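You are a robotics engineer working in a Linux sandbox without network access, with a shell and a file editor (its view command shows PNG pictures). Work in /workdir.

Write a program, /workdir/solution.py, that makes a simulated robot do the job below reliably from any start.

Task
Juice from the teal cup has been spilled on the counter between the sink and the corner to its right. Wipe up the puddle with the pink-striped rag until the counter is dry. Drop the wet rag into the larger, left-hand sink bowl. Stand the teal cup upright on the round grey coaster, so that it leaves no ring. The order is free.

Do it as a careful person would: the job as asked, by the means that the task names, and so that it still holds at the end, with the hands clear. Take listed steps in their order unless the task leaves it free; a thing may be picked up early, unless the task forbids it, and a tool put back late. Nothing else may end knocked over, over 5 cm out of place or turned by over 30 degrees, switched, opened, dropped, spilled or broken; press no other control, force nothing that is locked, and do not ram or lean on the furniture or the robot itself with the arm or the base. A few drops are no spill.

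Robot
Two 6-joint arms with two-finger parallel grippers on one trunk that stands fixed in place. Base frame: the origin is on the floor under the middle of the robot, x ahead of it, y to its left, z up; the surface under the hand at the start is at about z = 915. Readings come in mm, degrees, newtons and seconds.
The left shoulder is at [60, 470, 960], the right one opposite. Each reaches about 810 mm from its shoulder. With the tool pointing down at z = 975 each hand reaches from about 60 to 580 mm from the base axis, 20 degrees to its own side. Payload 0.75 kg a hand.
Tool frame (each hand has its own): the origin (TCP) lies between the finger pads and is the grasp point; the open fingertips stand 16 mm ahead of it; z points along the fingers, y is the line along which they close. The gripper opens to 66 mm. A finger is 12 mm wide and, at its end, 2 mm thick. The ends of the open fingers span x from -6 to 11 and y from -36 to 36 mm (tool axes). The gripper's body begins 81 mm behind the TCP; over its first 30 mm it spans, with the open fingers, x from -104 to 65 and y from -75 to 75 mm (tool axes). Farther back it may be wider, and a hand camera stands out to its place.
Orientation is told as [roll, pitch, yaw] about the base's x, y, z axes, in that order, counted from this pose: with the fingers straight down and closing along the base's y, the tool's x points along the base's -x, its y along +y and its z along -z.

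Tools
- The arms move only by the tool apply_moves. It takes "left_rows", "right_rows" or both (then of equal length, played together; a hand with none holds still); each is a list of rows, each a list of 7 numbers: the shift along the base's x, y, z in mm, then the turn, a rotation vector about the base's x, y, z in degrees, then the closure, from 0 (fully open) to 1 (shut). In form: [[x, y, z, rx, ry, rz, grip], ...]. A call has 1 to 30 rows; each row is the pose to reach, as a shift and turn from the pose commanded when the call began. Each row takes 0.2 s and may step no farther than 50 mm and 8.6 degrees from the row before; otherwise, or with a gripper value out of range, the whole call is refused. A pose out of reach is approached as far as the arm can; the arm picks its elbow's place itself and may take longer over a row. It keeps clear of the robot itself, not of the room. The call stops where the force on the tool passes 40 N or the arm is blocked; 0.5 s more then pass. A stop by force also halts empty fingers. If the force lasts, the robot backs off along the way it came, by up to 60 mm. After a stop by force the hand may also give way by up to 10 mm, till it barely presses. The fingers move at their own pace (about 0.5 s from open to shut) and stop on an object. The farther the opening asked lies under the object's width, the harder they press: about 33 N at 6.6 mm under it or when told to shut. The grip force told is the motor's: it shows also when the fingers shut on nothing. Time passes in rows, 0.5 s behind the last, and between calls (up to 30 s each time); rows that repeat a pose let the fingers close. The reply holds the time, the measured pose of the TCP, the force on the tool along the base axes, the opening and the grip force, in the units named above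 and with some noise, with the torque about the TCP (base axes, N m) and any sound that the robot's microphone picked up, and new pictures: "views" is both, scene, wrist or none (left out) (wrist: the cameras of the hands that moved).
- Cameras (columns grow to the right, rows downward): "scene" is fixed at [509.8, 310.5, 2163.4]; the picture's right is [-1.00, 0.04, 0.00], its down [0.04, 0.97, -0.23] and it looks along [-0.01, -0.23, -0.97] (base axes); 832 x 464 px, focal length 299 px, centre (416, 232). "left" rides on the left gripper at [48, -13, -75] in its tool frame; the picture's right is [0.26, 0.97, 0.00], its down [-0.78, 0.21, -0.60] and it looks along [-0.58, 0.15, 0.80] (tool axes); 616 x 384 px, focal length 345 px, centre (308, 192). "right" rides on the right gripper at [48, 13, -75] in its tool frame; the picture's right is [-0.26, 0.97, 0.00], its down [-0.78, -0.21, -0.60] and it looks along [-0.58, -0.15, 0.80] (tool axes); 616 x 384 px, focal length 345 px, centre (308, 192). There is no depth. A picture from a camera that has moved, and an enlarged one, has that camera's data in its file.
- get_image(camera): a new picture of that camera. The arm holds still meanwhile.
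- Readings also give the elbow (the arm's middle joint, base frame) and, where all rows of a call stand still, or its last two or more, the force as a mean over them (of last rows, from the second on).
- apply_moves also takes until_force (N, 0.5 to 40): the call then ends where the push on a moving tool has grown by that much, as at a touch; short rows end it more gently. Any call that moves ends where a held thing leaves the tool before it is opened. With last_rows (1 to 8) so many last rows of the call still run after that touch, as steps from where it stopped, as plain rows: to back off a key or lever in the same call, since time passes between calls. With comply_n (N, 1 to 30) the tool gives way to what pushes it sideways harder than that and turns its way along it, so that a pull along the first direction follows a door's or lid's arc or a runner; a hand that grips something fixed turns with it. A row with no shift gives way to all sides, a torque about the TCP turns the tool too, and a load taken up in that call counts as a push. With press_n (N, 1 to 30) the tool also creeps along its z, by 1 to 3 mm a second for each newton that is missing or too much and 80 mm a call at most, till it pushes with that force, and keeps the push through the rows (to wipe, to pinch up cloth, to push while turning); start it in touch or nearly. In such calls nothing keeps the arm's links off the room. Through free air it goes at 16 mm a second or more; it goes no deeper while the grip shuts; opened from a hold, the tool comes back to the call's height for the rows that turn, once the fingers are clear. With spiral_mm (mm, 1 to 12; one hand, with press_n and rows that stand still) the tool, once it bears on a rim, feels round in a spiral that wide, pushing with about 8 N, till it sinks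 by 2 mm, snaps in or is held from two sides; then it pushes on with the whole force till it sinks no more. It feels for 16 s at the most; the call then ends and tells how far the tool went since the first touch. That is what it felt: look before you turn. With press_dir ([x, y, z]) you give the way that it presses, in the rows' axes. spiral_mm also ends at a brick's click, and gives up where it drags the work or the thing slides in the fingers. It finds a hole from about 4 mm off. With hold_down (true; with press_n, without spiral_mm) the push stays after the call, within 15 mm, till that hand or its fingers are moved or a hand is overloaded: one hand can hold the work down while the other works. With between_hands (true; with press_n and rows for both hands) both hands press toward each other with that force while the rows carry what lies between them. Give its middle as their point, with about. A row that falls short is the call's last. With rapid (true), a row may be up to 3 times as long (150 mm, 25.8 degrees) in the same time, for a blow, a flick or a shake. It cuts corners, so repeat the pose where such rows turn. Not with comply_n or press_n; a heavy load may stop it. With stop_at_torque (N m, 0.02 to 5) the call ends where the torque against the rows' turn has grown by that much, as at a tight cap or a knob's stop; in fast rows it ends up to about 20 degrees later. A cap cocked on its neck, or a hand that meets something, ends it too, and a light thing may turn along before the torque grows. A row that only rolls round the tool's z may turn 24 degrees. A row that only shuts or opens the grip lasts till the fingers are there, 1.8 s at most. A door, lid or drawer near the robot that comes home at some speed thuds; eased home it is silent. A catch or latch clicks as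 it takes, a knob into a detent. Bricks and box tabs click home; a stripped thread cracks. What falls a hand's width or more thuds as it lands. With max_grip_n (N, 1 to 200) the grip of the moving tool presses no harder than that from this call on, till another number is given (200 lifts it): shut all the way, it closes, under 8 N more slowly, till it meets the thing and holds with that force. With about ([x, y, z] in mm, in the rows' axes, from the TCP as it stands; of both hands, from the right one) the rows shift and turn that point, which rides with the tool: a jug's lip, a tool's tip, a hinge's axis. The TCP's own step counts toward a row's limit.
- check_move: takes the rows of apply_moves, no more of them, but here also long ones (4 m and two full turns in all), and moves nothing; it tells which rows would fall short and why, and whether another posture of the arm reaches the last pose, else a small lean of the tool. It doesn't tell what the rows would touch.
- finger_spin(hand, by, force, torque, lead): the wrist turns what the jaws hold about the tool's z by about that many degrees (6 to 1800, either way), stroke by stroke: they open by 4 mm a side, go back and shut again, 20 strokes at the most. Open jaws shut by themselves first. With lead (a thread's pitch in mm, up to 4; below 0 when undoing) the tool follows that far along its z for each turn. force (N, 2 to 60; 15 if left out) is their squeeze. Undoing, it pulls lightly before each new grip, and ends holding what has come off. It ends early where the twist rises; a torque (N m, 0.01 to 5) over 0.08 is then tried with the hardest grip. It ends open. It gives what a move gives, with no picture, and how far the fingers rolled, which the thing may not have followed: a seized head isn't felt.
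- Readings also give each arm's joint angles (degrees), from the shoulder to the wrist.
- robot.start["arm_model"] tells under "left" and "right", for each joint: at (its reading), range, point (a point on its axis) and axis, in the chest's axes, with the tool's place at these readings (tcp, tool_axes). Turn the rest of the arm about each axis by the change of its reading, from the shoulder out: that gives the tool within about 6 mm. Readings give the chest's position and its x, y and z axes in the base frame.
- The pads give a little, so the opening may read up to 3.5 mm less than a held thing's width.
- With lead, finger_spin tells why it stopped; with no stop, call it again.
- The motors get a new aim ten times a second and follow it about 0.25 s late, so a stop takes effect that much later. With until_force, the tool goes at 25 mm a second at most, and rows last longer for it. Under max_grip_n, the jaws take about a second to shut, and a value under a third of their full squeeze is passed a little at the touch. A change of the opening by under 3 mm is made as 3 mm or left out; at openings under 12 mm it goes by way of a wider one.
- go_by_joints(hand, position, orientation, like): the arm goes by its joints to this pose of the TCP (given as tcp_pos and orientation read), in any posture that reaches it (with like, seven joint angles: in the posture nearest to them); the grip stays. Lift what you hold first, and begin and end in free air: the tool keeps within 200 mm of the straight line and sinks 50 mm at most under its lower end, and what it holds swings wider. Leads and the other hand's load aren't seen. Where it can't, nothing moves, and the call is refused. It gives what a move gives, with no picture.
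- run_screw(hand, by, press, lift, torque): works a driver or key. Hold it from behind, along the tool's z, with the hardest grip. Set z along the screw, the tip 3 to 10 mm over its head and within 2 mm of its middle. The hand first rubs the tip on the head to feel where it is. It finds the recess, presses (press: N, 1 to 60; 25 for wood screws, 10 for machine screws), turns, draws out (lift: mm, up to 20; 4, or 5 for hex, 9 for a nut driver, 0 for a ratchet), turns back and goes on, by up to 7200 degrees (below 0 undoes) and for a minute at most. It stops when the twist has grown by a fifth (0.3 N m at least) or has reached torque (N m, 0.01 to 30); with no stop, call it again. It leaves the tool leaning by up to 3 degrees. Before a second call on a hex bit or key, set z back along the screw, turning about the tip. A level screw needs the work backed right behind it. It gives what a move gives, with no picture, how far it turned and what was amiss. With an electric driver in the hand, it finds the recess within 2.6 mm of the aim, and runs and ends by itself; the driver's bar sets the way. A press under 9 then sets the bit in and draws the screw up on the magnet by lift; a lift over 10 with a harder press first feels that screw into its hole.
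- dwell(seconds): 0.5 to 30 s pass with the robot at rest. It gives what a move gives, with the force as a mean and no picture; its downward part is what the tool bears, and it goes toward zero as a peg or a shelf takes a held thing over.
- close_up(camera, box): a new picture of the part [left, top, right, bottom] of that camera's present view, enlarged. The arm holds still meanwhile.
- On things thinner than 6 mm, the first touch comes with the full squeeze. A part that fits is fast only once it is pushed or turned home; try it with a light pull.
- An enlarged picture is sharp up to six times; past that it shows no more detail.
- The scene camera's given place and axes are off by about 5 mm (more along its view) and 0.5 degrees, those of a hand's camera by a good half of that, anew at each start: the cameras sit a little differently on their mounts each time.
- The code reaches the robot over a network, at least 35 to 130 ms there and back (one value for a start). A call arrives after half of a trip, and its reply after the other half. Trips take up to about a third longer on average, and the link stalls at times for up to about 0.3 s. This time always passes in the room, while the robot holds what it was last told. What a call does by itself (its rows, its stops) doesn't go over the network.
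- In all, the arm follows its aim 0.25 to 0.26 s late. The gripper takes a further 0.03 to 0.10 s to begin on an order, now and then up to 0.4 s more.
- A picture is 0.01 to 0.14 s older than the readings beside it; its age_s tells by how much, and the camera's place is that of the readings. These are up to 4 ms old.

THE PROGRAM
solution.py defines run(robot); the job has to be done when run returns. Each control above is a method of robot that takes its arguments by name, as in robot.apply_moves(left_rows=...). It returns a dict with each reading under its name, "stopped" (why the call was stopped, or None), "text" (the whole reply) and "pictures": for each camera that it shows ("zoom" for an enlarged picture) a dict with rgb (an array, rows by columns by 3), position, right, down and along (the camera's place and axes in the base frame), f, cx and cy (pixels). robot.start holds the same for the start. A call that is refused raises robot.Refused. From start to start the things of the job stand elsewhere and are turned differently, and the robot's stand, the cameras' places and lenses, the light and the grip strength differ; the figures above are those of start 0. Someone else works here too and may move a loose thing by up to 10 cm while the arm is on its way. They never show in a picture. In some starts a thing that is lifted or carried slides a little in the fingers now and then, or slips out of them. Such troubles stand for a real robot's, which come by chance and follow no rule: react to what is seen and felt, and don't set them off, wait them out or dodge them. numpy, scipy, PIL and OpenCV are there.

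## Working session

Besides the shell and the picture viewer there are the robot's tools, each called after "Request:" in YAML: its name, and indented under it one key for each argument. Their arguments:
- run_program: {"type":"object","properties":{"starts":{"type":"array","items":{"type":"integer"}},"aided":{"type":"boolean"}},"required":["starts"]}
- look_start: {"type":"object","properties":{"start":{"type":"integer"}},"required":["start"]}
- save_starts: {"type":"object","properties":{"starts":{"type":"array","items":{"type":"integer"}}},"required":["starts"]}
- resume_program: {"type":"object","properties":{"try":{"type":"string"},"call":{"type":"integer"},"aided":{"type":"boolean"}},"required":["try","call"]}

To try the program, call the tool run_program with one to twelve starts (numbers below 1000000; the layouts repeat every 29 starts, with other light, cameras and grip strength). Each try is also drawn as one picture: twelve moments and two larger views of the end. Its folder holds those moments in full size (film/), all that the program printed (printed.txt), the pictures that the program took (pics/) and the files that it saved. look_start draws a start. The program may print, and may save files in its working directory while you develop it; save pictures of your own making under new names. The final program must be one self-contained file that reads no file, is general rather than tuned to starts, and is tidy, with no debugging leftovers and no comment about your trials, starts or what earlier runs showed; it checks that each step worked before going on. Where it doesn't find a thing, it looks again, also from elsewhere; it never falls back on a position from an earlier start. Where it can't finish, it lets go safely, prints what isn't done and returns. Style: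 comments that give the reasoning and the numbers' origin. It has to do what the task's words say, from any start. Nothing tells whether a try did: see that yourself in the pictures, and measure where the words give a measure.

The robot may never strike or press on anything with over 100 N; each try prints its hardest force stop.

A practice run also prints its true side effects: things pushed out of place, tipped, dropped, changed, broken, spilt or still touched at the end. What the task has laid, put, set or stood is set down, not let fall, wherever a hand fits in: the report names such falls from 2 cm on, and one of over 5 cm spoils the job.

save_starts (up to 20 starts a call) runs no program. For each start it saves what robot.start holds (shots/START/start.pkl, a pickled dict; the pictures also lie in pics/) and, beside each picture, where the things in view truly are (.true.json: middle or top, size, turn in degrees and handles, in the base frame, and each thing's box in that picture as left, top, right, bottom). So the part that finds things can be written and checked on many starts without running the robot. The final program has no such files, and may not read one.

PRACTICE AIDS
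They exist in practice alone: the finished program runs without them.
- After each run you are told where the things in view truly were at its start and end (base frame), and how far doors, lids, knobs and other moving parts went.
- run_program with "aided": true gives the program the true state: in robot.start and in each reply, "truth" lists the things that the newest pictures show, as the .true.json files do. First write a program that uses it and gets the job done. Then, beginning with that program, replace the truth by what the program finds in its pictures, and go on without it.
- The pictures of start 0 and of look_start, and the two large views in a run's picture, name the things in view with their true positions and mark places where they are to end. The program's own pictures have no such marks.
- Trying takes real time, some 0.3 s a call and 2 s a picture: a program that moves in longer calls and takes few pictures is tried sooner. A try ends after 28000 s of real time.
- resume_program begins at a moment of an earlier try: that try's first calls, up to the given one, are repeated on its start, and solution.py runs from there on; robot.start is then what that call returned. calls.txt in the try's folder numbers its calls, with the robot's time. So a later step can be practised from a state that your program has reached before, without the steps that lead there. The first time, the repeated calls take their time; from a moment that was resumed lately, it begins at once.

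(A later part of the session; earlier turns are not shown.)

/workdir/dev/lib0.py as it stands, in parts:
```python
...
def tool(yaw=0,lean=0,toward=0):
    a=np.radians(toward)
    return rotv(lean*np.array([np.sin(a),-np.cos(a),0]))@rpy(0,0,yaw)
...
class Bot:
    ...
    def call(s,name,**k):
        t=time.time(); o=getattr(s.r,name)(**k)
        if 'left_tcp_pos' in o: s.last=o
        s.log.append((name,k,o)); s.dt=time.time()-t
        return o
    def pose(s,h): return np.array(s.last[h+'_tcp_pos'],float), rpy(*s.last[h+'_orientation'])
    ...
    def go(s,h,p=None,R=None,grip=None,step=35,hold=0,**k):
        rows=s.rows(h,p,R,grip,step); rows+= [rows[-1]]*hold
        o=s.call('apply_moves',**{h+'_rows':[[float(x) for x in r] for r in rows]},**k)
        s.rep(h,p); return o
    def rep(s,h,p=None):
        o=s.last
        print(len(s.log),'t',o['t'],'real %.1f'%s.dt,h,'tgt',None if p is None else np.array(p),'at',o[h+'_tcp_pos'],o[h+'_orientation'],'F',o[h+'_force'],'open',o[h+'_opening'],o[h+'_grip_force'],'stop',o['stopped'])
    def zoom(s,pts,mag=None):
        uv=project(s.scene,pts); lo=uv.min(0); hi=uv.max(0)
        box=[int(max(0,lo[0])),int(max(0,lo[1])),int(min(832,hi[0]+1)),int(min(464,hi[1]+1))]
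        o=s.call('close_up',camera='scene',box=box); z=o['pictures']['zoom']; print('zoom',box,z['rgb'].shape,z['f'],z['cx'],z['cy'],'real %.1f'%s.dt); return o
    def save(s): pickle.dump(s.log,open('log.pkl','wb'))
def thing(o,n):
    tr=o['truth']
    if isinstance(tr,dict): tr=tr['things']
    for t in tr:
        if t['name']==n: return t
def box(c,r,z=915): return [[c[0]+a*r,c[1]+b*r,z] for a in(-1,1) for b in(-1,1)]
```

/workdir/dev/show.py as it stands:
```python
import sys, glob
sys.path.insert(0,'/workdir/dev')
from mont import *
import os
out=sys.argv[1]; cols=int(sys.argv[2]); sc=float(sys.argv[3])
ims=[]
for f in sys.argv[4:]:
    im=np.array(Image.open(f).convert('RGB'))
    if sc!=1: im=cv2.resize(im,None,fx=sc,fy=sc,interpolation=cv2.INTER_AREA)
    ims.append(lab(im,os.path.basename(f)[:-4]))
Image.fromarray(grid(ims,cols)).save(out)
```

Request:
run_program:
  starts: [1]
  aided: true

```text
start 1: the program ran to its end; ended at 45 s after 25 calls; force stops 0; side effects: rag is still touched; rag was laid on the spill, not wiped over it; picture: runs/005_start1/film.png
truly, at the start (base frame, mm): pink rag middle [439.0, -91.0, 922.0], its own corners [[476.0, 24.0, 920.0], [563.0, -69.0, 918.0], [442.0, -226.0, 919.0], [307.0, -80.0, 919.0]], 86% lying open; sink middle [593.0, 584.0, 775.0], turned -90.0 degrees; teal coffee cup middle [471.0, -442.0, 958.0], turned -169.0 degrees; slate coaster middle [419.0, -622.0, 918.0], turned -104.0 degrees; blue sponge middle [550.0, 363.0, 889.0]; swivel spout middle [796.0, 462.0, 1137.0], turned to 0.0 degrees (shut -49.0, open 21.0); frosted food box middle [710.0, -278.0, 1005.0], turned -90.0 degrees; long red box lid middle [710.0, -234.0, 1005.0], turned -90.0 degrees; red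 box lid middle [705.0, -210.0, 991.0], turned -90.0 degrees; fork middle [638.0, 798.0, 1026.0], turned -90.0 degrees; fork middle [653.0, 799.0, 1025.0], turned -90.0 degrees; red beaker middle [686.0, -101.0, 968.0], turned -92.0 degrees; fork middle [623.0, 827.0, 1024.0], turned 90.0 degrees; tea towel middle [260.0, -304.0, 667.0], its own corners [[247.0, -116.0, 495.0], [253.0, -473.0, 489.0], [277.0, -489.0, 543.0], [273.0, -131.0, 536.0]], 6% lying open; small steel bowl middle [722.0, -108.0, 1039.0], turned -67.0 degrees
truly, at the end (base frame, mm): pink rag middle [383.0, -188.0, 1061.0], its own corners [[398.0, -150.0, 1040.0], [458.0, -199.0, 1048.0], [389.0, -216.0, 974.0], [355.0, -151.0, 981.0]], 20% lying open; sink middle [593.0, 584.0, 775.0], turned -90.0 degrees; teal coffee cup middle [399.0, -628.0, 964.0], turned -166.0 degrees; slate coaster middle [419.0, -622.0, 918.0], turned -104.0 degrees; blue sponge middle [550.0, 363.0, 889.0]; red beaker middle [686.0, -101.0, 968.0], turned -92.0 degrees; red box lid middle [705.0, -210.0, 991.0], turned -90.0 degrees; dessert spoon middle [648.0, 16.0, 1008.0], turned 92.0 degrees; long red box lid middle [710.0, -234.0, 1005.0], turned -90.0 degrees; small steel bowl middle [722.0, -108.0, 1039.0], turned -67.0 degrees; dessert spoon middle [662.0, 16.0, 1008.0], turned 93.0 degrees; frosted food box middle [710.0, -278.0, 1005.0], turned -90.0 degrees; dessert spoon middle [677.0, 16.0, 1008.0], turned 93.0 degrees; dessert spoon middle [691.0, 16.0, 1008.0], turned 94.0 degrees; white dish rack middle [750.0, -150.0, 978.0], turned -90.0 degrees; cream plate middle [789.0, -98.0, 1036.0], turned -90.0 degrees
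truly, parts that move: swivel spout turns from -49 (shut) to 21 (open) degrees: 0 at the start, 0 to 0 on the way, 0 at the end; blender beater turns from 0 (shut) to 360 (open) degrees: 0 at the start, 0 to 0 on the way, 0 at the end
91.8, 1054.2] [0.3, -0.4, 0.2] F [0.0, 0.9, -7.6] open 32.7 0.1 stop None
{'name': 'teal coffee cup', 'centre': [399.0, -628.0, 964.0], 'size': [110.0, 74.0, 85.0], 'yaw': -166.0, 'tilt': 0, 'foot_top_z': [921.0, 1006.0], 'handles': [[352.0, -640.0, 966.0]]}
11 t 22.2 real 8.2 right tgt [ 455.  -60. 1050.] at [451.7, -62.7, 1061.0] [-1.0, -11.1, 44.1] F [-12.1, -12.7, -6.2] open 65.7 0.0 stop None
12 t 24.0 real 7.0 right tgt [455. -60. 945.] at [455.8, -63.6, 936.3] [-0.1, -9.4, 45.0] F [15.0, 15.4, 8.0] open 65.5 0.0 stop None
13 t 26.6 real 17.7 right tgt None at [456.3, -62.9, 936.5] [0.0, -9.9, 45.0] F [13.8, 14.0, 10.5] open 65.5 0.0 stop None
14 t 30.1 real 31.9 right tgt None at [458.6, -60.3, 936.3] [0.1, -10.9, 45.0] F [-5.7, -4.2, 6.5] open 8.2 21.4 stop None
15 t 32.4 real 21.1 right tgt [ 425.  -90. 1120.] at [427.3, -91.8, 1111.3] [0.1, -9.3, 45.0] F [-8.1, -9.4, -5.2] open 7.6 19.8 stop None
{'name': 'pink rag', 'centre': [428.0, -100.0, 1056.0], 'corners': [[501.0, -94.0, 1037.0], [428.0, -28.0, 1066.0], [380.0, -89.0, 981.0], [416.0, -174.0, 1017.0]], 'top_z': 1116.0, 'own_corners': [[424.0, -30.0, 1046.0], [501.0, -94.0, 1037.0], [460.0, -138.0, 973.0], [380.0, -79.0, 978.0]], 'lies_open': 0.26}
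16 t 34.7 real 17.7 left tgt [ 330  170 1060] at [327.2, 173.2, 1062.3] [1.4, -50.2, -90.5] F [2.6, 0.8, 6.9] open 65.9 0.1 stop None
zoom [237, 242, 357, 364] (464, 832, 3) 2033.0 868.6 -38.0 real 1.1
18 t 36.8 real 16.8 right tgt [ 521. -306. 1100.] at [521.9, -303.7, 1087.0] [-0.4, -8.1, 20.8] F [23.2, 8.3, 10.6] open 7.4 20.1 stop None
19 t 38.9 real 19.2 right tgt [ 521. -306.  955.] at [517.6, -305.9, 962.8] [0.2, -10.5, 19.9] F [14.9, 4.9, 3.0] open 7.4 19.9 stop None
21 t 41.6 real 22.2 right tgt None at [522.0, -304.3, 954.7] [0.2, -12.3, 19.9] F [-1.9, -1.1, 5.9] open 7.4 19.5 stop None
{'name': 'pink rag', 'centre': [528.0, -306.0, 932.0], 'corners': [[600.0, -317.0, 920.0], [559.0, -254.0, 932.0], [462.0, -268.0, 919.0], [518.0, -360.0, 918.0]], 'top_z': 970.0, 'own_corners': [[540.0, -266.0, 918.0], [600.0, -317.0, 920.0], [532.0, -343.0, 918.0], [462.0, -268.0, 919.0]], 'lies_open': 0.27}
22 t 43.4 real 16.6 right tgt [ 521. -306. 1100.] at [521.0, -305.8, 1094.3] [-0.1, -9.6, 20.0] F [-17.9, -8.3, -11.7] open 7.4 19.9 stop None
23 t 45.2 real 15.1 right tgt [ 371. -186. 1130.] at [381.2, -182.6, 1118.7] [-0.5, -8.7, 20.2] F [14.1, 12.6, 7.3] open 7.4 19.9 stop None
zoom [237, 242, 357, 364] (464, 832, 3) 2033.0 868.6 -38.0 real 1.2
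```

```bash
cd /workdir; head -16 runs/005_start1/printed.txt | cut -c1-220; grep -n "^[0-9]* t " runs/005_start1/printed.txt | sed -n 7,11p | cut -c1-200; ls runs/005_start1/pics | grep png | tr '\n' ' '; python3 dev/show.py dev/b.png 4 0.7 $(ls runs/005_start1/pics/*.png | grep -v 000_ | grep -v scene | grep -v zoom)
```

```text
1 t 2.4 real 4.5 left tgt [ 300  400 1130] at [304.3, 399.8, 1131.1] [-0.9, -0.1, -59.4] F [11.2, -2.3, 6.8] open 65.9 0.1 stop None
2 t 4.4 real 4.2 right tgt [ 488.7 -403.6 1050. ] at [484.0, -403.5, 1050.7] [0.3, 0.4, 0.0] F [-15.2, -2.1, -7.1] open 46.0 0.1 stop None
3 t 6.0 real 3.5 right tgt [ 488.7 -403.6  986. ] at [492.1, -403.6, 989.9] [0.3, -0.5, 0.0] F [1.4, 0.8, 5.8] open 46.0 0.1 stop None
4 t 7.5 real 4.3 right tgt None at [491.9, -403.7, 988.8] [0.4, -0.5, 0.0] F [1.6, 0.4, 6.0] open 5.7 29.1 stop None
5 t 8.7 real 4.0 right tgt None at [489.7, -403.9, 1002.0] [0.2, 0.6, 0.0] F [-12.7, -2.1, -8.1] open 5.7 29.4 stop None
6 t 11.3 real 7.8 right tgt [ 419. -587. 1008.] at [423.5, -584.2, 1004.9] [0.8, 0.9, -0.1] F [16.7, -4.2, 1.9] open 5.7 28.9 stop None
{'name': 'teal coffee cup', 'centre': [403.0, -624.0, 974.0], 'size': [110.0, 74.0, 85.0], 'yaw': -166.0, 'tilt': 2, 'foot_top_z': [929.0, 1019.0], 'handles': [[356.0, -636.0, 978.0]]}
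7 t 12.3 real 3.0 right tgt [ 419. -587.  998.] at [418.7, -588.2, 998.6] [0.4, 0.0, -0.2] F [15.9, -4.1, 0.2] open 5.7 28.8 stop None
8 t 14.9 real 7.2 right tgt None at [418.2, -588.2, 994.8] [0.1, -0.9, -0.2] F [9.7, -2.4, 5.5] open 5.7 28.9 stop None
t: 14.9
left_tcp_pos: [303.5, 399.2, 1131.3]
left_orientation: [-0.9, 0.0, -59.6]
left_force: [11.7, -1.7, 6.4]
left_mean force: [11.47, -1.96, 6.63]
left_torque: [-0.2, -0.26, 0.0]
left_opening: 65.9
8:7 t 12.3 real 3.0 right tgt [ 419. -587.  998.] at [418.7, -588.2, 998.6] [0.4, 0.0, -0.2] F [15.9, -4.1, 0.2] open 5.7 28.8 stop None
9:8 t 14.9 real 7.2 right tgt None at [418.2, -588.2, 994.8] [0.1, -0.9, -0.2] F [9.7, -2.4, 5.5] open 5.7 28.9 stop None
33:9 t 17.1 real 5.4 right tgt None at [418.3, -588.0, 994.9] [0.2, -0.9, -0.2] F [-1.4, -0.3, -3.0] open 32.7 0.1 stop None
34:10 t 18.3 real 3.1 right tgt None at [418.4, -591.8, 1054.2] [0.3, -0.4, 0.2] F [0.0, 0.9, -7.6] open 32.7 0.1 stop None
36:11 t 22.2 real 8.2 right tgt [ 455.  -60. 1050.] at [451.7, -62.7, 1061.0] [-1.0, -11.1, 44.1] F [-12.1, -12.7, -6.2] open 65.7 0.0 stop None
000_left.png 000_right.png 000_scene.png 002_right.png 003_right.png 005_right.png 006_right.png 007_right.png 010_right.png 011_right.png 013_right.png 016_right.png 017_right.png 018_right.png 020_right.png 021_left.png 021_scene.png 022_zoom.png 023_right.png 024_right.png 025_left.png 026_right.png 030_zoom.png 031_left.png 
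```

View /workdir/dev/b.png

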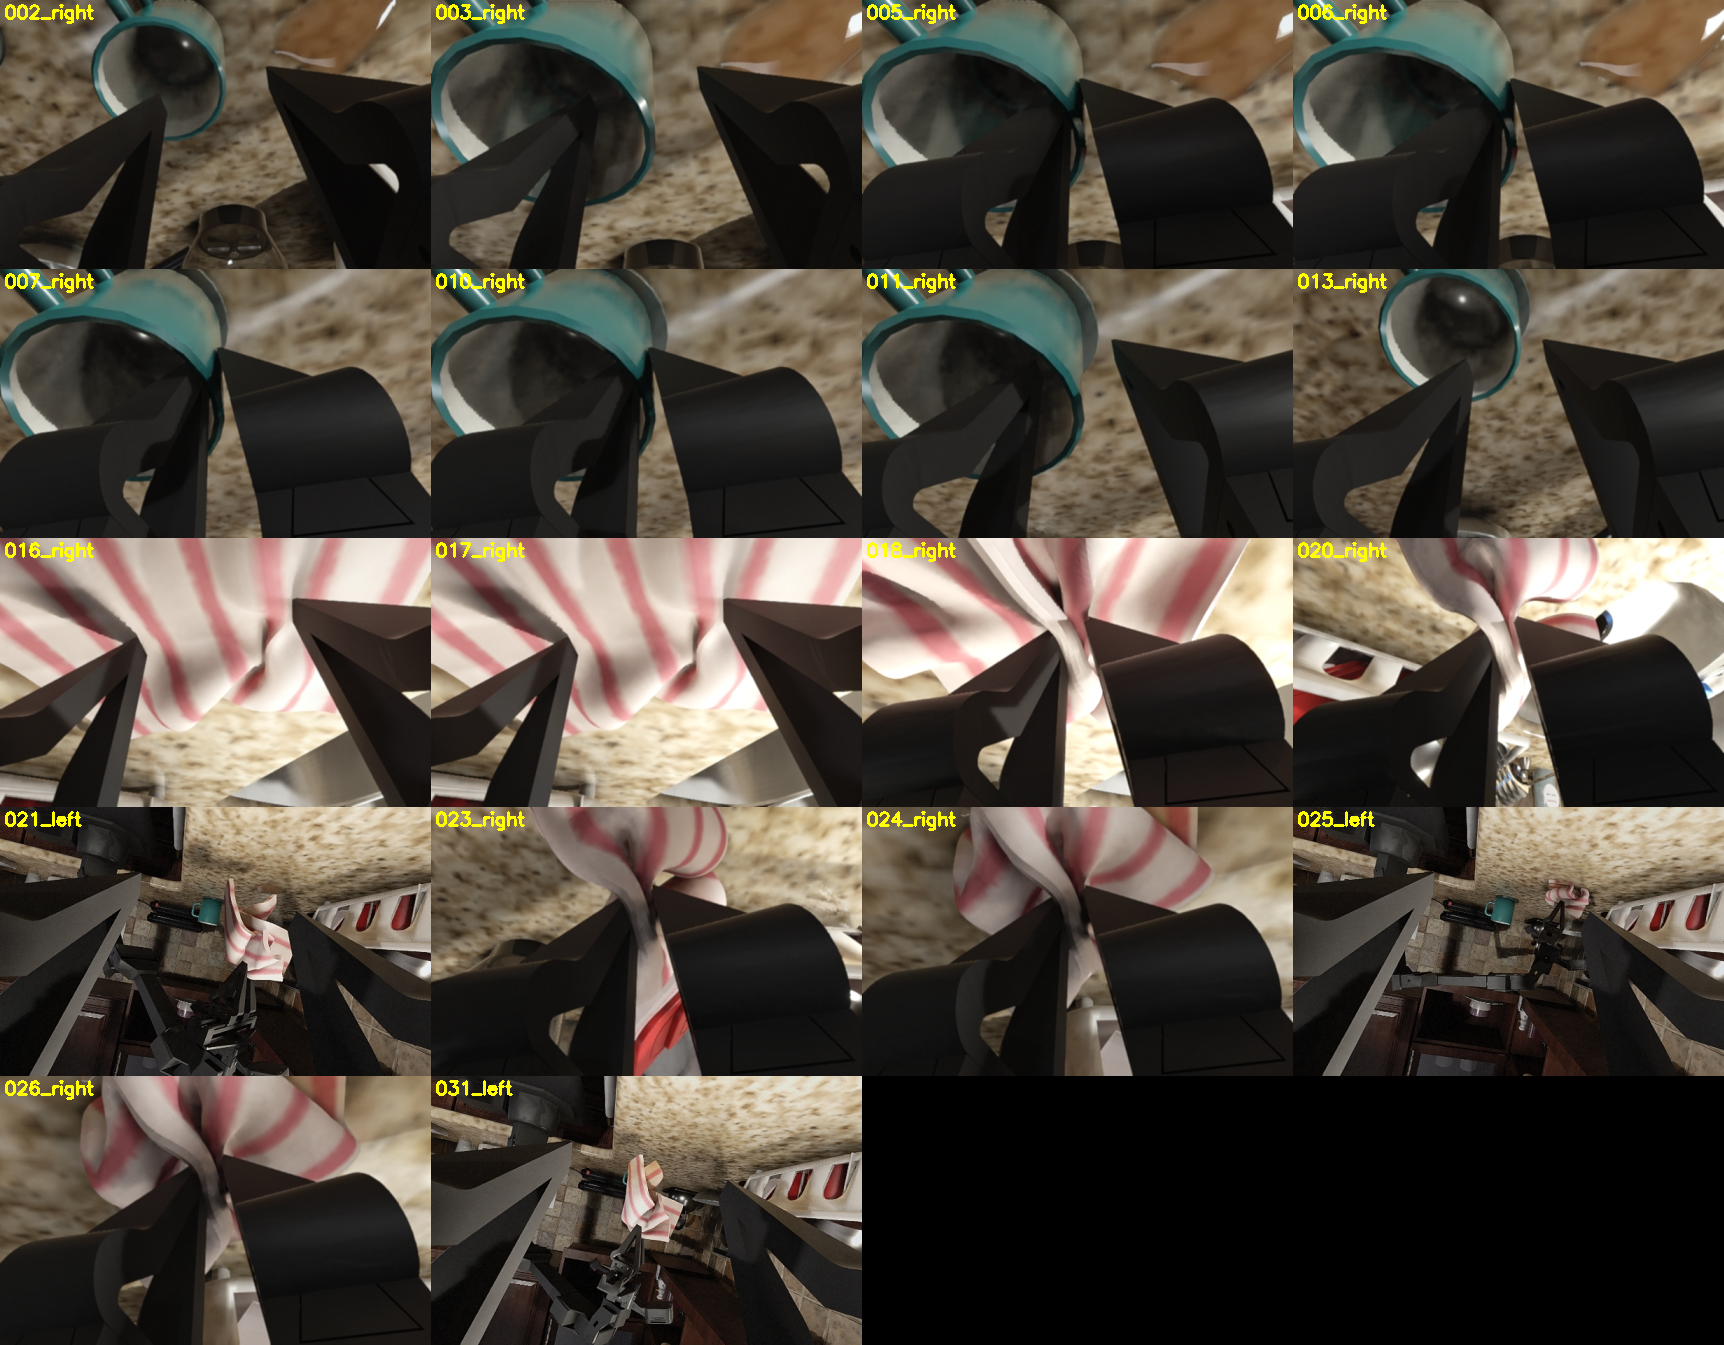

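```bash
cd /workdir; python3 dev/show.py dev/b.png 2 0.8 runs/005_start1/pics/022_zoom.png runs/005_start1/pics/030_zoom.png; sed -n 17,32p runs/005_start1/printed.txt | cut -c1-160; cat runs/005_start1/calls.txt | tr '\n' ';'
```

```text
left_grip_force: 0.1
left_joint angles: [15.7, -18.1, 0.0, 95.2, 0.7, 103.6, -43.9]
left_elbow: [24.8, 479.9, 1263.9]
right_tcp_pos: [418.2, -588.2, 994.8]
right_orientation: [0.1, -0.9, -0.2]
right_force: [9.7, -2.4, 5.5]
right_mean force: [12.98, -3.3, 4.05]
right_torque: [0.35, 0.49, -0.05]
right_opening: 5.7
right_grip_force: 28.9
right_joint angles: [-18.4, 4.0, 0.0, 97.6, 0.4, 77.6, -18.4]
right_elbow: [135.9, -495.0, 1255.1]
right joints allow a turn about the tool's z of: [190.0, -150.0]
chest position: [-0.1, 0.2, 960.0]
chest axes: [[1.0, 0.0, 0.0001], [0.0, 1.0, -0.0001], [-0.0001, 0.0001, 1.0]]
{'name': 'teal coffee cup', 'centre': [399.0, -628.0, 964.0], 'size': [110.0, 74.0, 85.0], 'yaw': -166.0, 'tilt': 0, 'foot_top_z': [921.0, 1007.0], 'handles': [
1 2.4 s apply_moves;2 4.4 s apply_moves;3 6.0 s apply_moves;4 7.5 s apply_moves;5 8.7 s apply_moves;6 11.3 s apply_moves;7 12.3 s apply_moves;8 14.9 s apply_moves;9 17.1 s apply_moves;10 18.3 s apply_moves;11 22.2 s apply_moves;12 24.0 s apply_moves;13 26.6 s apply_moves;14 30.1 s apply_moves;15 32.4 s apply_moves;16 34.7 s apply_moves;17 34.8 s close_up;18 36.8 s apply_moves;19 38.9 s apply_moves;20 39.0 s get_image;21 41.6 s apply_moves;22 43.4 s apply_moves;23 45.2 s apply_moves;24 45.2 s close_up;25 45.3 s get_image;
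```

View /workdir/dev/b.png

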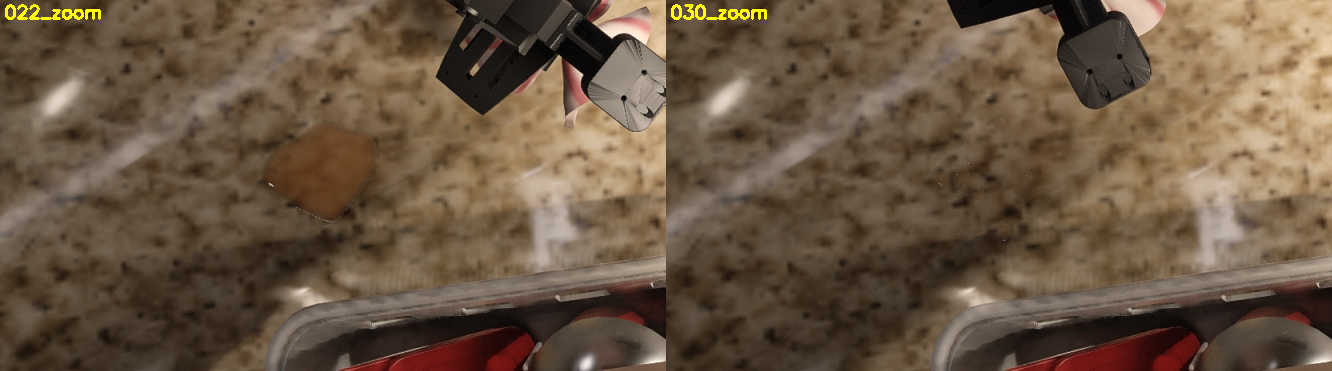

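```bash
cd /workdir; cat >> dev/lib0.py <<'E'
def still(b,h,n,grip=None,**k):
    if grip is not None: b.grip[h]=grip
    o=b.call('apply_moves',**{h+'_rows':[[0,0,0,0,0,0,b.grip[h]]]*n},**k); b.rep(h); return o
def rel(b,h,rows,**k):
    o=b.call('apply_moves',**{h+'_rows':[[float(x) for x in r]+[0,0,0,b.grip[h]] for r in rows]},**k); b.rep(h); return o
def path(pts,step):
    out=[]; a=np.zeros(3)
    for p in pts:
        p=np.array(p,float); n=max(1,int(np.ceil(np.linalg.norm(p-a)/step)))
        out+=[a+(p-a)*k/n for k in range(1,n+1)]; a=p
    return out
E
cat dev/lib0.py > solution.py; cat >> solution.py <<'E'
def run(robot):
    b=Bot(robot)
    b.scene={k:(np.array(v) if isinstance(v,list) else v) for k,v in {"position": [481.2,-3.9,2235.9]}.items()}
    try:
        b.scene=b.call('get_image',camera='scene')['pictures']['scene']
        pu=np.array([521.,-306,915]); R=tool(20,10,20)
        b.zoom(box(pu,70))
        b.go('right',[pu[0],pu[1],1090],R)
        b.go('right',[pu[0],pu[1],958],R,step=25)
        still(b,'right',5,press_n=4)
        rel(b,'right',path([[0,-50,0],[0,50,0],[25,50,0],[25,-50,0],[-25,-50,0],[-25,50,0]],20),press_n=4,press_dir=[0,0,-1],views='wrist')
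        print(thing(b.last,'pink rag'))
        b.call('get_image',camera='left')
        p=b.pose('right')[0]
        b.go('right',[p[0],p[1],1100],R,step=35)
        b.go('right',[350,-100,1130],tool(60,10,60))
        print(thing(b.last,'pink rag'))
        b.zoom(box(pu,70))
        b.zoom(box(pu,130))
        b.call('get_image',camera='left')
    finally:
        b.save()
E
```

```text
(no output)
```

Request:
resume_program:
  try: "runs/005_start1"
  call: 25
  aided: true

```text
start 1: the program ran to its end; ended at 60 s after 12 calls; force stops 0; side effects: rag is still touched; picture: runs/006_start1/film.png
truly, at the start (base frame, mm): pink rag middle [439.0, -91.0, 922.0], its own corners [[476.0, 24.0, 920.0], [563.0, -69.0, 918.0], [442.0, -226.0, 919.0], [307.0, -80.0, 919.0]], 86% lying open; sink middle [593.0, 584.0, 775.0], turned -90.0 degrees; teal coffee cup middle [471.0, -442.0, 958.0], turned -169.0 degrees; slate coaster middle [419.0, -622.0, 918.0], turned -104.0 degrees; blue sponge middle [550.0, 363.0, 889.0]; swivel spout middle [796.0, 462.0, 1137.0], turned to 0.0 degrees (shut -49.0, open 21.0); frosted food box middle [710.0, -278.0, 1005.0], turned -90.0 degrees; long red box lid middle [710.0, -234.0, 1005.0], turned -90.0 degrees; red box lid middle [705.0, -210.0, 991.0], turned -90.0 degrees; fork middle [638.0, 798.0, 1026.0], turned -90.0 degrees; fork middle [653.0, 799.0, 1025.0], turned -90.0 degrees; red beaker middle [686.0, -101.0, 968.0], turned -92.0 degrees; fork middle [623.0, 827.0, 1024.0], turned 90.0 degrees; tea towel middle [260.0, -304.0, 667.0], its own corners [[247.0, -116.0, 495.0], [253.0, -473.0, 489.0], [277.0, -489.0, 543.0], [273.0, -131.0, 536.0]], 6% lying open; small steel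 bowl middle [722.0, -108.0, 1039.0], turned -67.0 degrees
truly, at the end (base frame, mm): pink rag middle [356.0, -107.0, 1076.0], its own corners [[349.0, -67.0, 1051.0], [402.0, -55.0, 1055.0], [368.0, -136.0, 988.0], [308.0, -103.0, 997.0]], 19% lying open; sink middle [593.0, 584.0, 775.0], turned -90.0 degrees; teal coffee cup middle [399.0, -628.0, 964.0], turned -166.0 degrees; slate coaster middle [419.0, -622.0, 918.0], turned -104.0 degrees; dessert spoon middle [648.0, 16.0, 1008.0], turned 92.0 degrees; blue sponge middle [550.0, 363.0, 889.0]; dessert spoon middle [662.0, 16.0, 1008.0], turned 93.0 degrees; dessert spoon middle [677.0, 16.0, 1008.0], turned 93.0 degrees; red beaker middle [686.0, -101.0, 968.0], turned -92.0 degrees; dessert spoon middle [691.0, 16.0, 1008.0], turned 94.0 degrees; small steel bowl middle [722.0, -108.0, 1039.0], turned -67.0 degrees; red box lid middle [705.0, -210.0, 991.0], turned -90.0 degrees; long red box lid middle [710.0, -234.0, 1005.0], turned -90.0 degrees; frosted food box middle [710.0, -278.0, 1005.0], turned -90.0 degrees; white dish rack middle [750.0, -150.0, 978.0], turned -90.0 degrees
truly, parts that move: swivel spout turns from -49 (shut) to 21 (open) degrees: 0 at the start, 0 to 0 on the way, 0 at the end; blender beater turns from 0 (shut) to 360 (open) degrees: 0 at the start, 0 to 0 on the way, 0 at the end
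zoom [264, 270, 329, 336] (464, 832, 3) 3758.0 1256.1 -267.2 real 1.1
3 t 47.2 real 14.6 right tgt [ 521. -306. 1090.] at [510.5, -308.6, 1096.4] [0.4, -10.5, 19.9] F [-16.3, -6.3, -9.9] open 7.4 19.8 stop None
4 t 49.0 real 15.7 right tgt [ 521. -306.  958.] at [521.8, -305.8, 966.5] [0.4, -11.1, 19.8] F [2.0, 1.0, 6.0] open 7.4 20.0 stop None
5 t 50.6 real 15.4 right tgt None at [523.8, -305.2, 957.4] [0.4, -11.3, 19.8] F [2.1, 1.3, 7.9] open 7.4 20.0 stop None
6 t 55.8 real 50.8 right tgt None at [501.8, -263.4, 945.6] [-0.1, -12.0, 19.4] F [-12.6, -9.0, 5.9] open 7.6 19.7 stop None
{'name': 'pink rag', 'centre': [500.0, -263.0, 928.0], 'corners': [[561.0, -293.0, 932.0], [553.0, -209.0, 918.0], [414.0, -255.0, 919.0], [442.0, -283.0, 918.0]], 'top_z': 960.0, 'own_corners': [[553.0, -209.0, 918.0], [576.0, -261.0, 918.0], [494.0, -299.0, 917.0], [414.0, -255.0, 919.0]], 'lies_open': 0.29}
8 t 57.4 real 10.5 right tgt [ 501.8 -263.4 1100. ] at [500.2, -257.3, 1088.5] [0.4, -8.9, 20.2] F [-17.6, -6.9, -10.6] open 7.4 19.7 stop None
9 t 59.5 real 11.8 right tgt [ 350 -100 1130] at [352.4, -104.1, 1134.1] [0.2, -9.6, 58.9] F [-11.2, -15.0, -14.0] open 7.4 19.8 stop None
{'name': 'pink rag', 'centre': [354.0, -105.0, 1076.0], 'corners': [[415.0, -60.0, 1059.0], [350.0, -55.0, 1076.0], [296.0, -103.0, 1000.0], [385.0, -145.0, 1026.0]], 'top_z': 1139.0, 'own_corners': [[350.0, -68.0, 1051.0], [415.0, -60.0, 1059.0], [355.0, -119.0, 985.0], [296.0, -103.0, 1000.0]], 'lies_open': 0.2}
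zoom [264, 270, 329, 336] (464, 832, 3) 3758.0 1256.1 -267.2 real 0.9
zoom [237, 242, 357, 364] (464, 832, 3) 2033.0 868.6 -38.0 real 1.1
```

```bash
cd /workdir; ls runs/006_start1/pics | grep png | tr '\n' ' '; Z=($(ls runs/006_start1/pics/*zoom.png | tail -3)); python3 dev/show.py dev/b.png 2 1 ${Z[0]} ${Z[1]}
```

```text
033_left.png 034_scene.png 035_zoom.png 040_right.png 042_left.png 045_zoom.png 046_zoom.png 047_left.png 
```

View /workdir/dev/b.png

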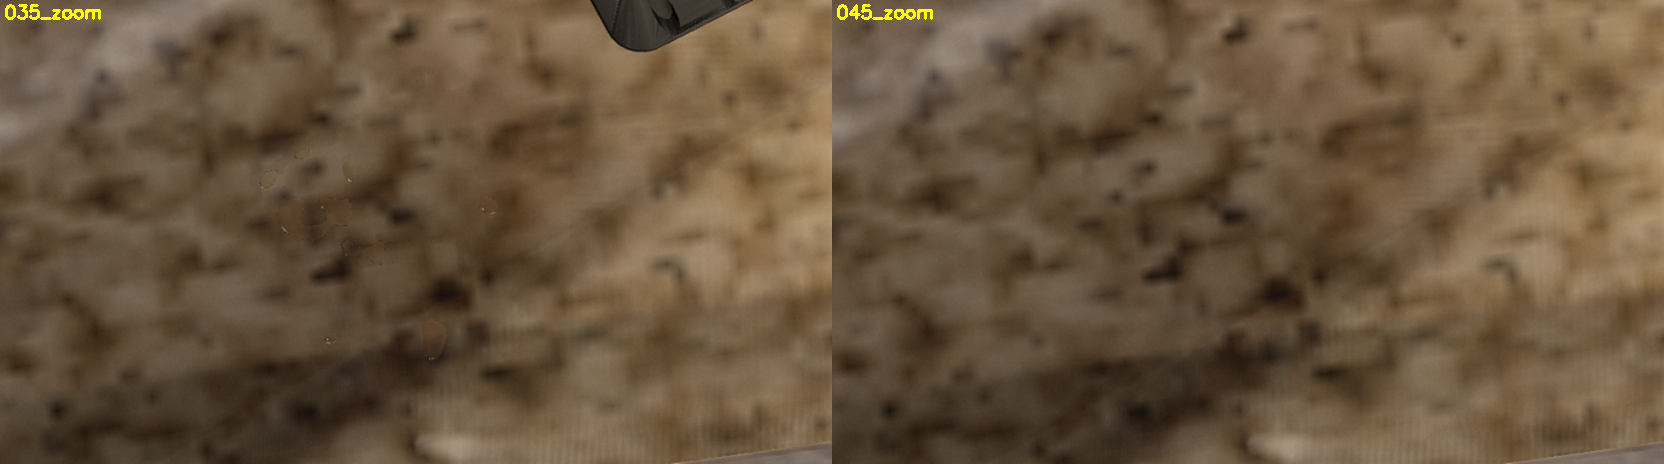

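```bash
cd /workdir; tail -3 runs/006_start1/calls.txt; cat dev/lib0.py > solution.py; cat >> solution.py <<'E'
def run(robot):
    b=Bot(robot)
    try:
        b.scene=b.call('get_image',camera='scene')['pictures']['scene']
        H=np.array([400.,-60,1110])
        b.go('right',H,tool(90,25,90))
        print(thing(b.last,'pink rag'))
        RL=tool(-90,70,-90); G=H+[0,0,-55]
        b.go('left',G-130*RL[:,2],RL,grip=0,views='wrist')
        b.call('close_up',camera='left',box=[150,30,466,300])
        b.zoom(box(H,150,1080))
        b.go('left',G-60*RL[:,2],RL,step=20,views='wrist')
        b.go('left',G+5*RL[:,2],RL,step=15,views='wrist')
        b.zoom(box(H,150,1080))
        still(b,'left',3,1,views='wrist')
        still(b,'right',3,0,views='wrist')
        b.go('right',H+[0,-80,50],tool(90,25,90),step=25,views='wrist')
        print(thing(b.last,'pink rag'))
        b.go('left',[430,100,1130],tool(-60,30,-60),views='wrist')
        print(thing(b.last,'pink rag'))
        b.go('left',[500,570,1110],tool(0),views='both')
        print(thing(b.last,'pink rag'))
        b.go('left',[540,580,960],tool(0),views='wrist')
        print(thing(b.last,'pink rag'))
        still(b,'left',6,0,views='wrist')
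        b.go('left',[420,560,1110],tool(0),views='both')
        print(thing(b.last,'pink rag'))
    finally:
        b.save()
E
```

```text
35 59.6 s close_up
36 59.6 s close_up
37 59.7 s get_image
```

Request:
resume_program:
  try: "runs/006_start1"
  call: 37
  aided: true

```text
start 1: the program ran to its end; ended at 82 s after 16 calls; force stops 0; side effects: none; picture: runs/007_start1/film.png
truly, at the start (base frame, mm): pink rag middle [439.0, -91.0, 922.0], its own corners [[476.0, 24.0, 920.0], [563.0, -69.0, 918.0], [442.0, -226.0, 919.0], [307.0, -80.0, 919.0]], 86% lying open; sink middle [593.0, 584.0, 775.0], turned -90.0 degrees; teal coffee cup middle [471.0, -442.0, 958.0], turned -169.0 degrees; slate coaster middle [419.0, -622.0, 918.0], turned -104.0 degrees; blue sponge middle [550.0, 363.0, 889.0]; swivel spout middle [796.0, 462.0, 1137.0], turned to 0.0 degrees (shut -49.0, open 21.0); frosted food box middle [710.0, -278.0, 1005.0], turned -90.0 degrees; long red box lid middle [710.0, -234.0, 1005.0], turned -90.0 degrees; red box lid middle [705.0, -210.0, 991.0], turned -90.0 degrees; fork middle [638.0, 798.0, 1026.0], turned -90.0 degrees; fork middle [653.0, 799.0, 1025.0], turned -90.0 degrees; red beaker middle [686.0, -101.0, 968.0], turned -92.0 degrees; fork middle [623.0, 827.0, 1024.0], turned 90.0 degrees; tea towel middle [260.0, -304.0, 667.0], its own corners [[247.0, -116.0, 495.0], [253.0, -473.0, 489.0], [277.0, -489.0, 543.0], [273.0, -131.0, 536.0]], 6% lying open; small steel bowl middle [722.0, -108.0, 1039.0], turned -67.0 degrees
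truly, at the end (base frame, mm): pink rag middle [524.0, 583.0, 698.0], its own corners [[521.0, 518.0, 703.0], [483.0, 560.0, 710.0], [446.0, 603.0, 682.0], [470.0, 553.0, 682.0]], 27% lying open; sink middle [593.0, 584.0, 775.0], turned -90.0 degrees; teal coffee cup middle [399.0, -628.0, 964.0], turned -166.0 degrees; slate coaster middle [419.0, -622.0, 918.0], turned -104.0 degrees; blue sponge middle [550.0, 363.0, 889.0]; dessert spoon middle [648.0, 16.0, 1008.0], turned 92.0 degrees; fork middle [638.0, 798.0, 1026.0], turned -90.0 degrees; dessert spoon middle [662.0, 16.0, 1008.0], turned 93.0 degrees; fork middle [653.0, 799.0, 1025.0], turned -90.0 degrees; red beaker middle [686.0, -101.0, 968.0], turned -92.0 degrees; small steel bowl middle [722.0, -108.0, 1039.0], turned -67.0 degrees; dessert spoon middle [677.0, 16.0, 1008.0], turned 93.0 degrees; fork middle [623.0, 827.0, 1024.0], turned 90.0 degrees; red box lid middle [705.0, -210.0, 991.0], turned -90.0 degrees; dessert spoon middle [691.0, 16.0, 1008.0], turned 94.0 degrees; long red box lid middle [710.0, -234.0, 1005.0], turned -90.0 degrees
truly, parts that move: swivel spout turns from -49 (shut) to 21 (open) degrees: 0 at the start, 0 to 0 on the way, 0 at the end
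14.4, 13.8, 0.3] open 8.4 23.7 stop None
10 t 69.5 real 17.4 right tgt None at [402.0, -55.5, 1107.8] [0.2, -25.4, 90.3] F [-16.6, -16.3, -12.8] open 65.9 0.0 stop None
11 t 70.9 real 13.1 right tgt [ 400. -140. 1160.] at [403.7, -134.5, 1147.9] [1.1, -24.3, 89.9] F [16.7, 13.6, 10.2] open 65.9 0.1 stop None
{'name': 'pink rag', 'centre': [407.0, -56.0, 1047.0], 'corners': [[416.0, 20.0, 1040.0], [416.0, 20.0, 1040.0], [375.0, -83.0, 963.0], [416.0, -113.0, 987.0]], 'top_z': 1117.0, 'own_corners': [[400.0, -24.0, 1024.0], [416.0, 20.0, 1040.0], [415.0, -65.0, 953.0], [375.0, -83.0, 963.0]], 'lies_open': 0.14}
12 t 73.1 real 18.9 left tgt [ 430  100 1130] at [433.5, 92.8, 1115.4] [0.2, -28.8, -60.8] F [-2.3, 1.0, -8.8] open 8.2 23.8 stop None
{'name': 'pink rag', 'centre': [428.0, 111.0, 1105.0], 'corners': [[455.0, 73.0, 1134.0], [409.0, 172.0, 1155.0], [386.0, 125.0, 1022.0], [441.0, 67.0, 1101.0]], 'top_z': 1197.0, 'own_corners': [[400.0, 146.0, 1114.0], [409.0, 172.0, 1155.0], [418.0, 153.0, 1019.0], [386.0, 125.0, 1022.0]], 'lies_open': 0.11}
13 t 76.5 real 37.3 left tgt [ 500  570 1110] at [498.1, 572.0, 1128.9] [0.4, -1.6, -0.7] F [-20.2, -3.6, -14.4] open 8.0 23.2 stop None
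{'name': 'pink rag', 'centre': [484.0, 575.0, 1120.0], 'corners': [[537.0, 583.0, 1154.0], [429.0, 608.0, 1092.0], [421.0, 556.0, 1054.0], [525.0, 556.0, 1127.0]], 'top_z': 1201.0, 'own_corners': [[446.0, 564.0, 1152.0], [447.0, 592.0, 1196.0], [431.0, 605.0, 1046.0], [421.0, 556.0, 1054.0]], 'lies_open': 0.11}
14 t 78.1 real 17.0 left tgt [540 580 960] at [538.7, 583.9, 965.6] [0.3, -0.2, 0.3] F [3.1, 1.0, 5.6] open 8.0 23.4 stop None
{'name': 'pink rag', 'centre': [524.0, 585.0, 957.0], 'corners': [[567.0, 568.0, 963.0], [578.0, 597.0, 989.0], [466.0, 612.0, 929.0], [463.0, 556.0, 893.0]], 'top_z': 1037.0, 'own_corners': [[488.0, 572.0, 990.0], [489.0, 601.0, 1034.0], [466.0, 606.0, 883.0], [463.0, 556.0, 893.0]], 'lies_open': 0.11}
15 t 80.2 real 12.1 left tgt None at [538.5, 583.8, 963.2] [0.2, -0.1, 0.8] F [-3.4, -1.0, 1.8] open 65.9 0.1 stop None
16 t 82.0 real 3.9 left tgt [ 420  560 1110] at [429.8, 561.7, 1096.6] [-0.1, 1.3, 0.4] F [10.1, 1.7, -0.2] open 65.9 0.1 stop None
{'name': 'pink rag', 'centre': [524.0, 583.0, 698.0], 'corners': [[576.0, 599.0, 690.0], [492.0, 639.0, 688.0], [446.0, 603.0, 682.0], [524.0, 517.0, 692.0]], 'top_z': 746.0, 'own_corners': [[521.0, 518.0, 703.0], [483.0, 560.0, 710.0], [446.0, 603.0, 682.0], [470.0, 553.0, 682.0]], 'lies_open': 0.27}
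```

```bash
cd /workdir; head -11 runs/007_start1/printed.txt | cut -c1-200; python3 dev/show.py dev/b.png 4 0.62 $(ls runs/007_start1/pics/*.png | grep -v scene | tail -n +2)
```

```text
2 t 61.4 real 10.7 right tgt [ 400.  -60. 1110.] at [400.0, -56.2, 1105.8] [0.8, -24.7, 89.6] F [-14.4, -14.7, -9.3] open 7.4 20.0 stop None
{'name': 'pink rag', 'centre': [406.0, -50.0, 1046.0], 'corners': [[460.0, -76.0, 998.0], [429.0, 25.0, 1041.0], [373.0, -7.0, 1054.0], [402.0, -90.0, 1071.0]], 'top_z': 1112.0, 'own_corners': [[381.0
3 t 62.8 real 7.5 left tgt [ 400.    62.2 1099.5] at [397.1, 65.3, 1091.9] [-1.6, -69.4, -88.6] F [-10.9, 8.1, -2.2] open 65.9 0.0 stop None
zoom [306, 157, 464, 315] (464, 832, 3) 1569.8 507.0 220.3 real 1.0
6 t 64.3 real 6.4 left tgt [ 400.    -3.6 1075.5] at [401.5, -4.2, 1075.3] [0.3, -70.4, -90.6] F [-11.3, 10.6, -0.8] open 65.9 0.0 stop None
7 t 65.9 real 9.1 left tgt [ 400.   -64.7 1053.3] at [401.0, -65.0, 1054.1] [-0.2, -70.1, -89.7] F [-11.1, 13.0, -1.6] open 65.9 0.0 stop None
zoom [306, 157, 464, 315] (464, 832, 3) 1569.8 507.0 220.3 real 1.3
9 t 68.0 real 21.4 left tgt None at [398.2, -66.9, 1052.8] [-0.1, -69.7, -90.0] F [-14.4, 13.8, 0.3] open 8.4 23.7 stop None
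10 t 69.5 real 17.4 right tgt None at [402.0, -55.5, 1107.8] [0.2, -25.4, 90.3] F [-16.6, -16.3, -12.8] open 65.9 0.0 stop None
11 t 70.9 real 13.1 right tgt [ 400. -140. 1160.] at [403.7, -134.5, 1147.9] [1.1, -24.3, 89.9] F [16.7, 13.6, 10.2] open 65.9 0.1 stop None
{'name': 'pink rag', 'centre': [407.0, -56.0, 1047.0], 'corners': [[416.0, 20.0, 1040.0], [416.0, 20.0, 1040.0], [375.0, -83.0, 963.0], [416.0, -113.0, 987.0]], 'top_z': 1117.0, 'own_corners': [[400.0
```

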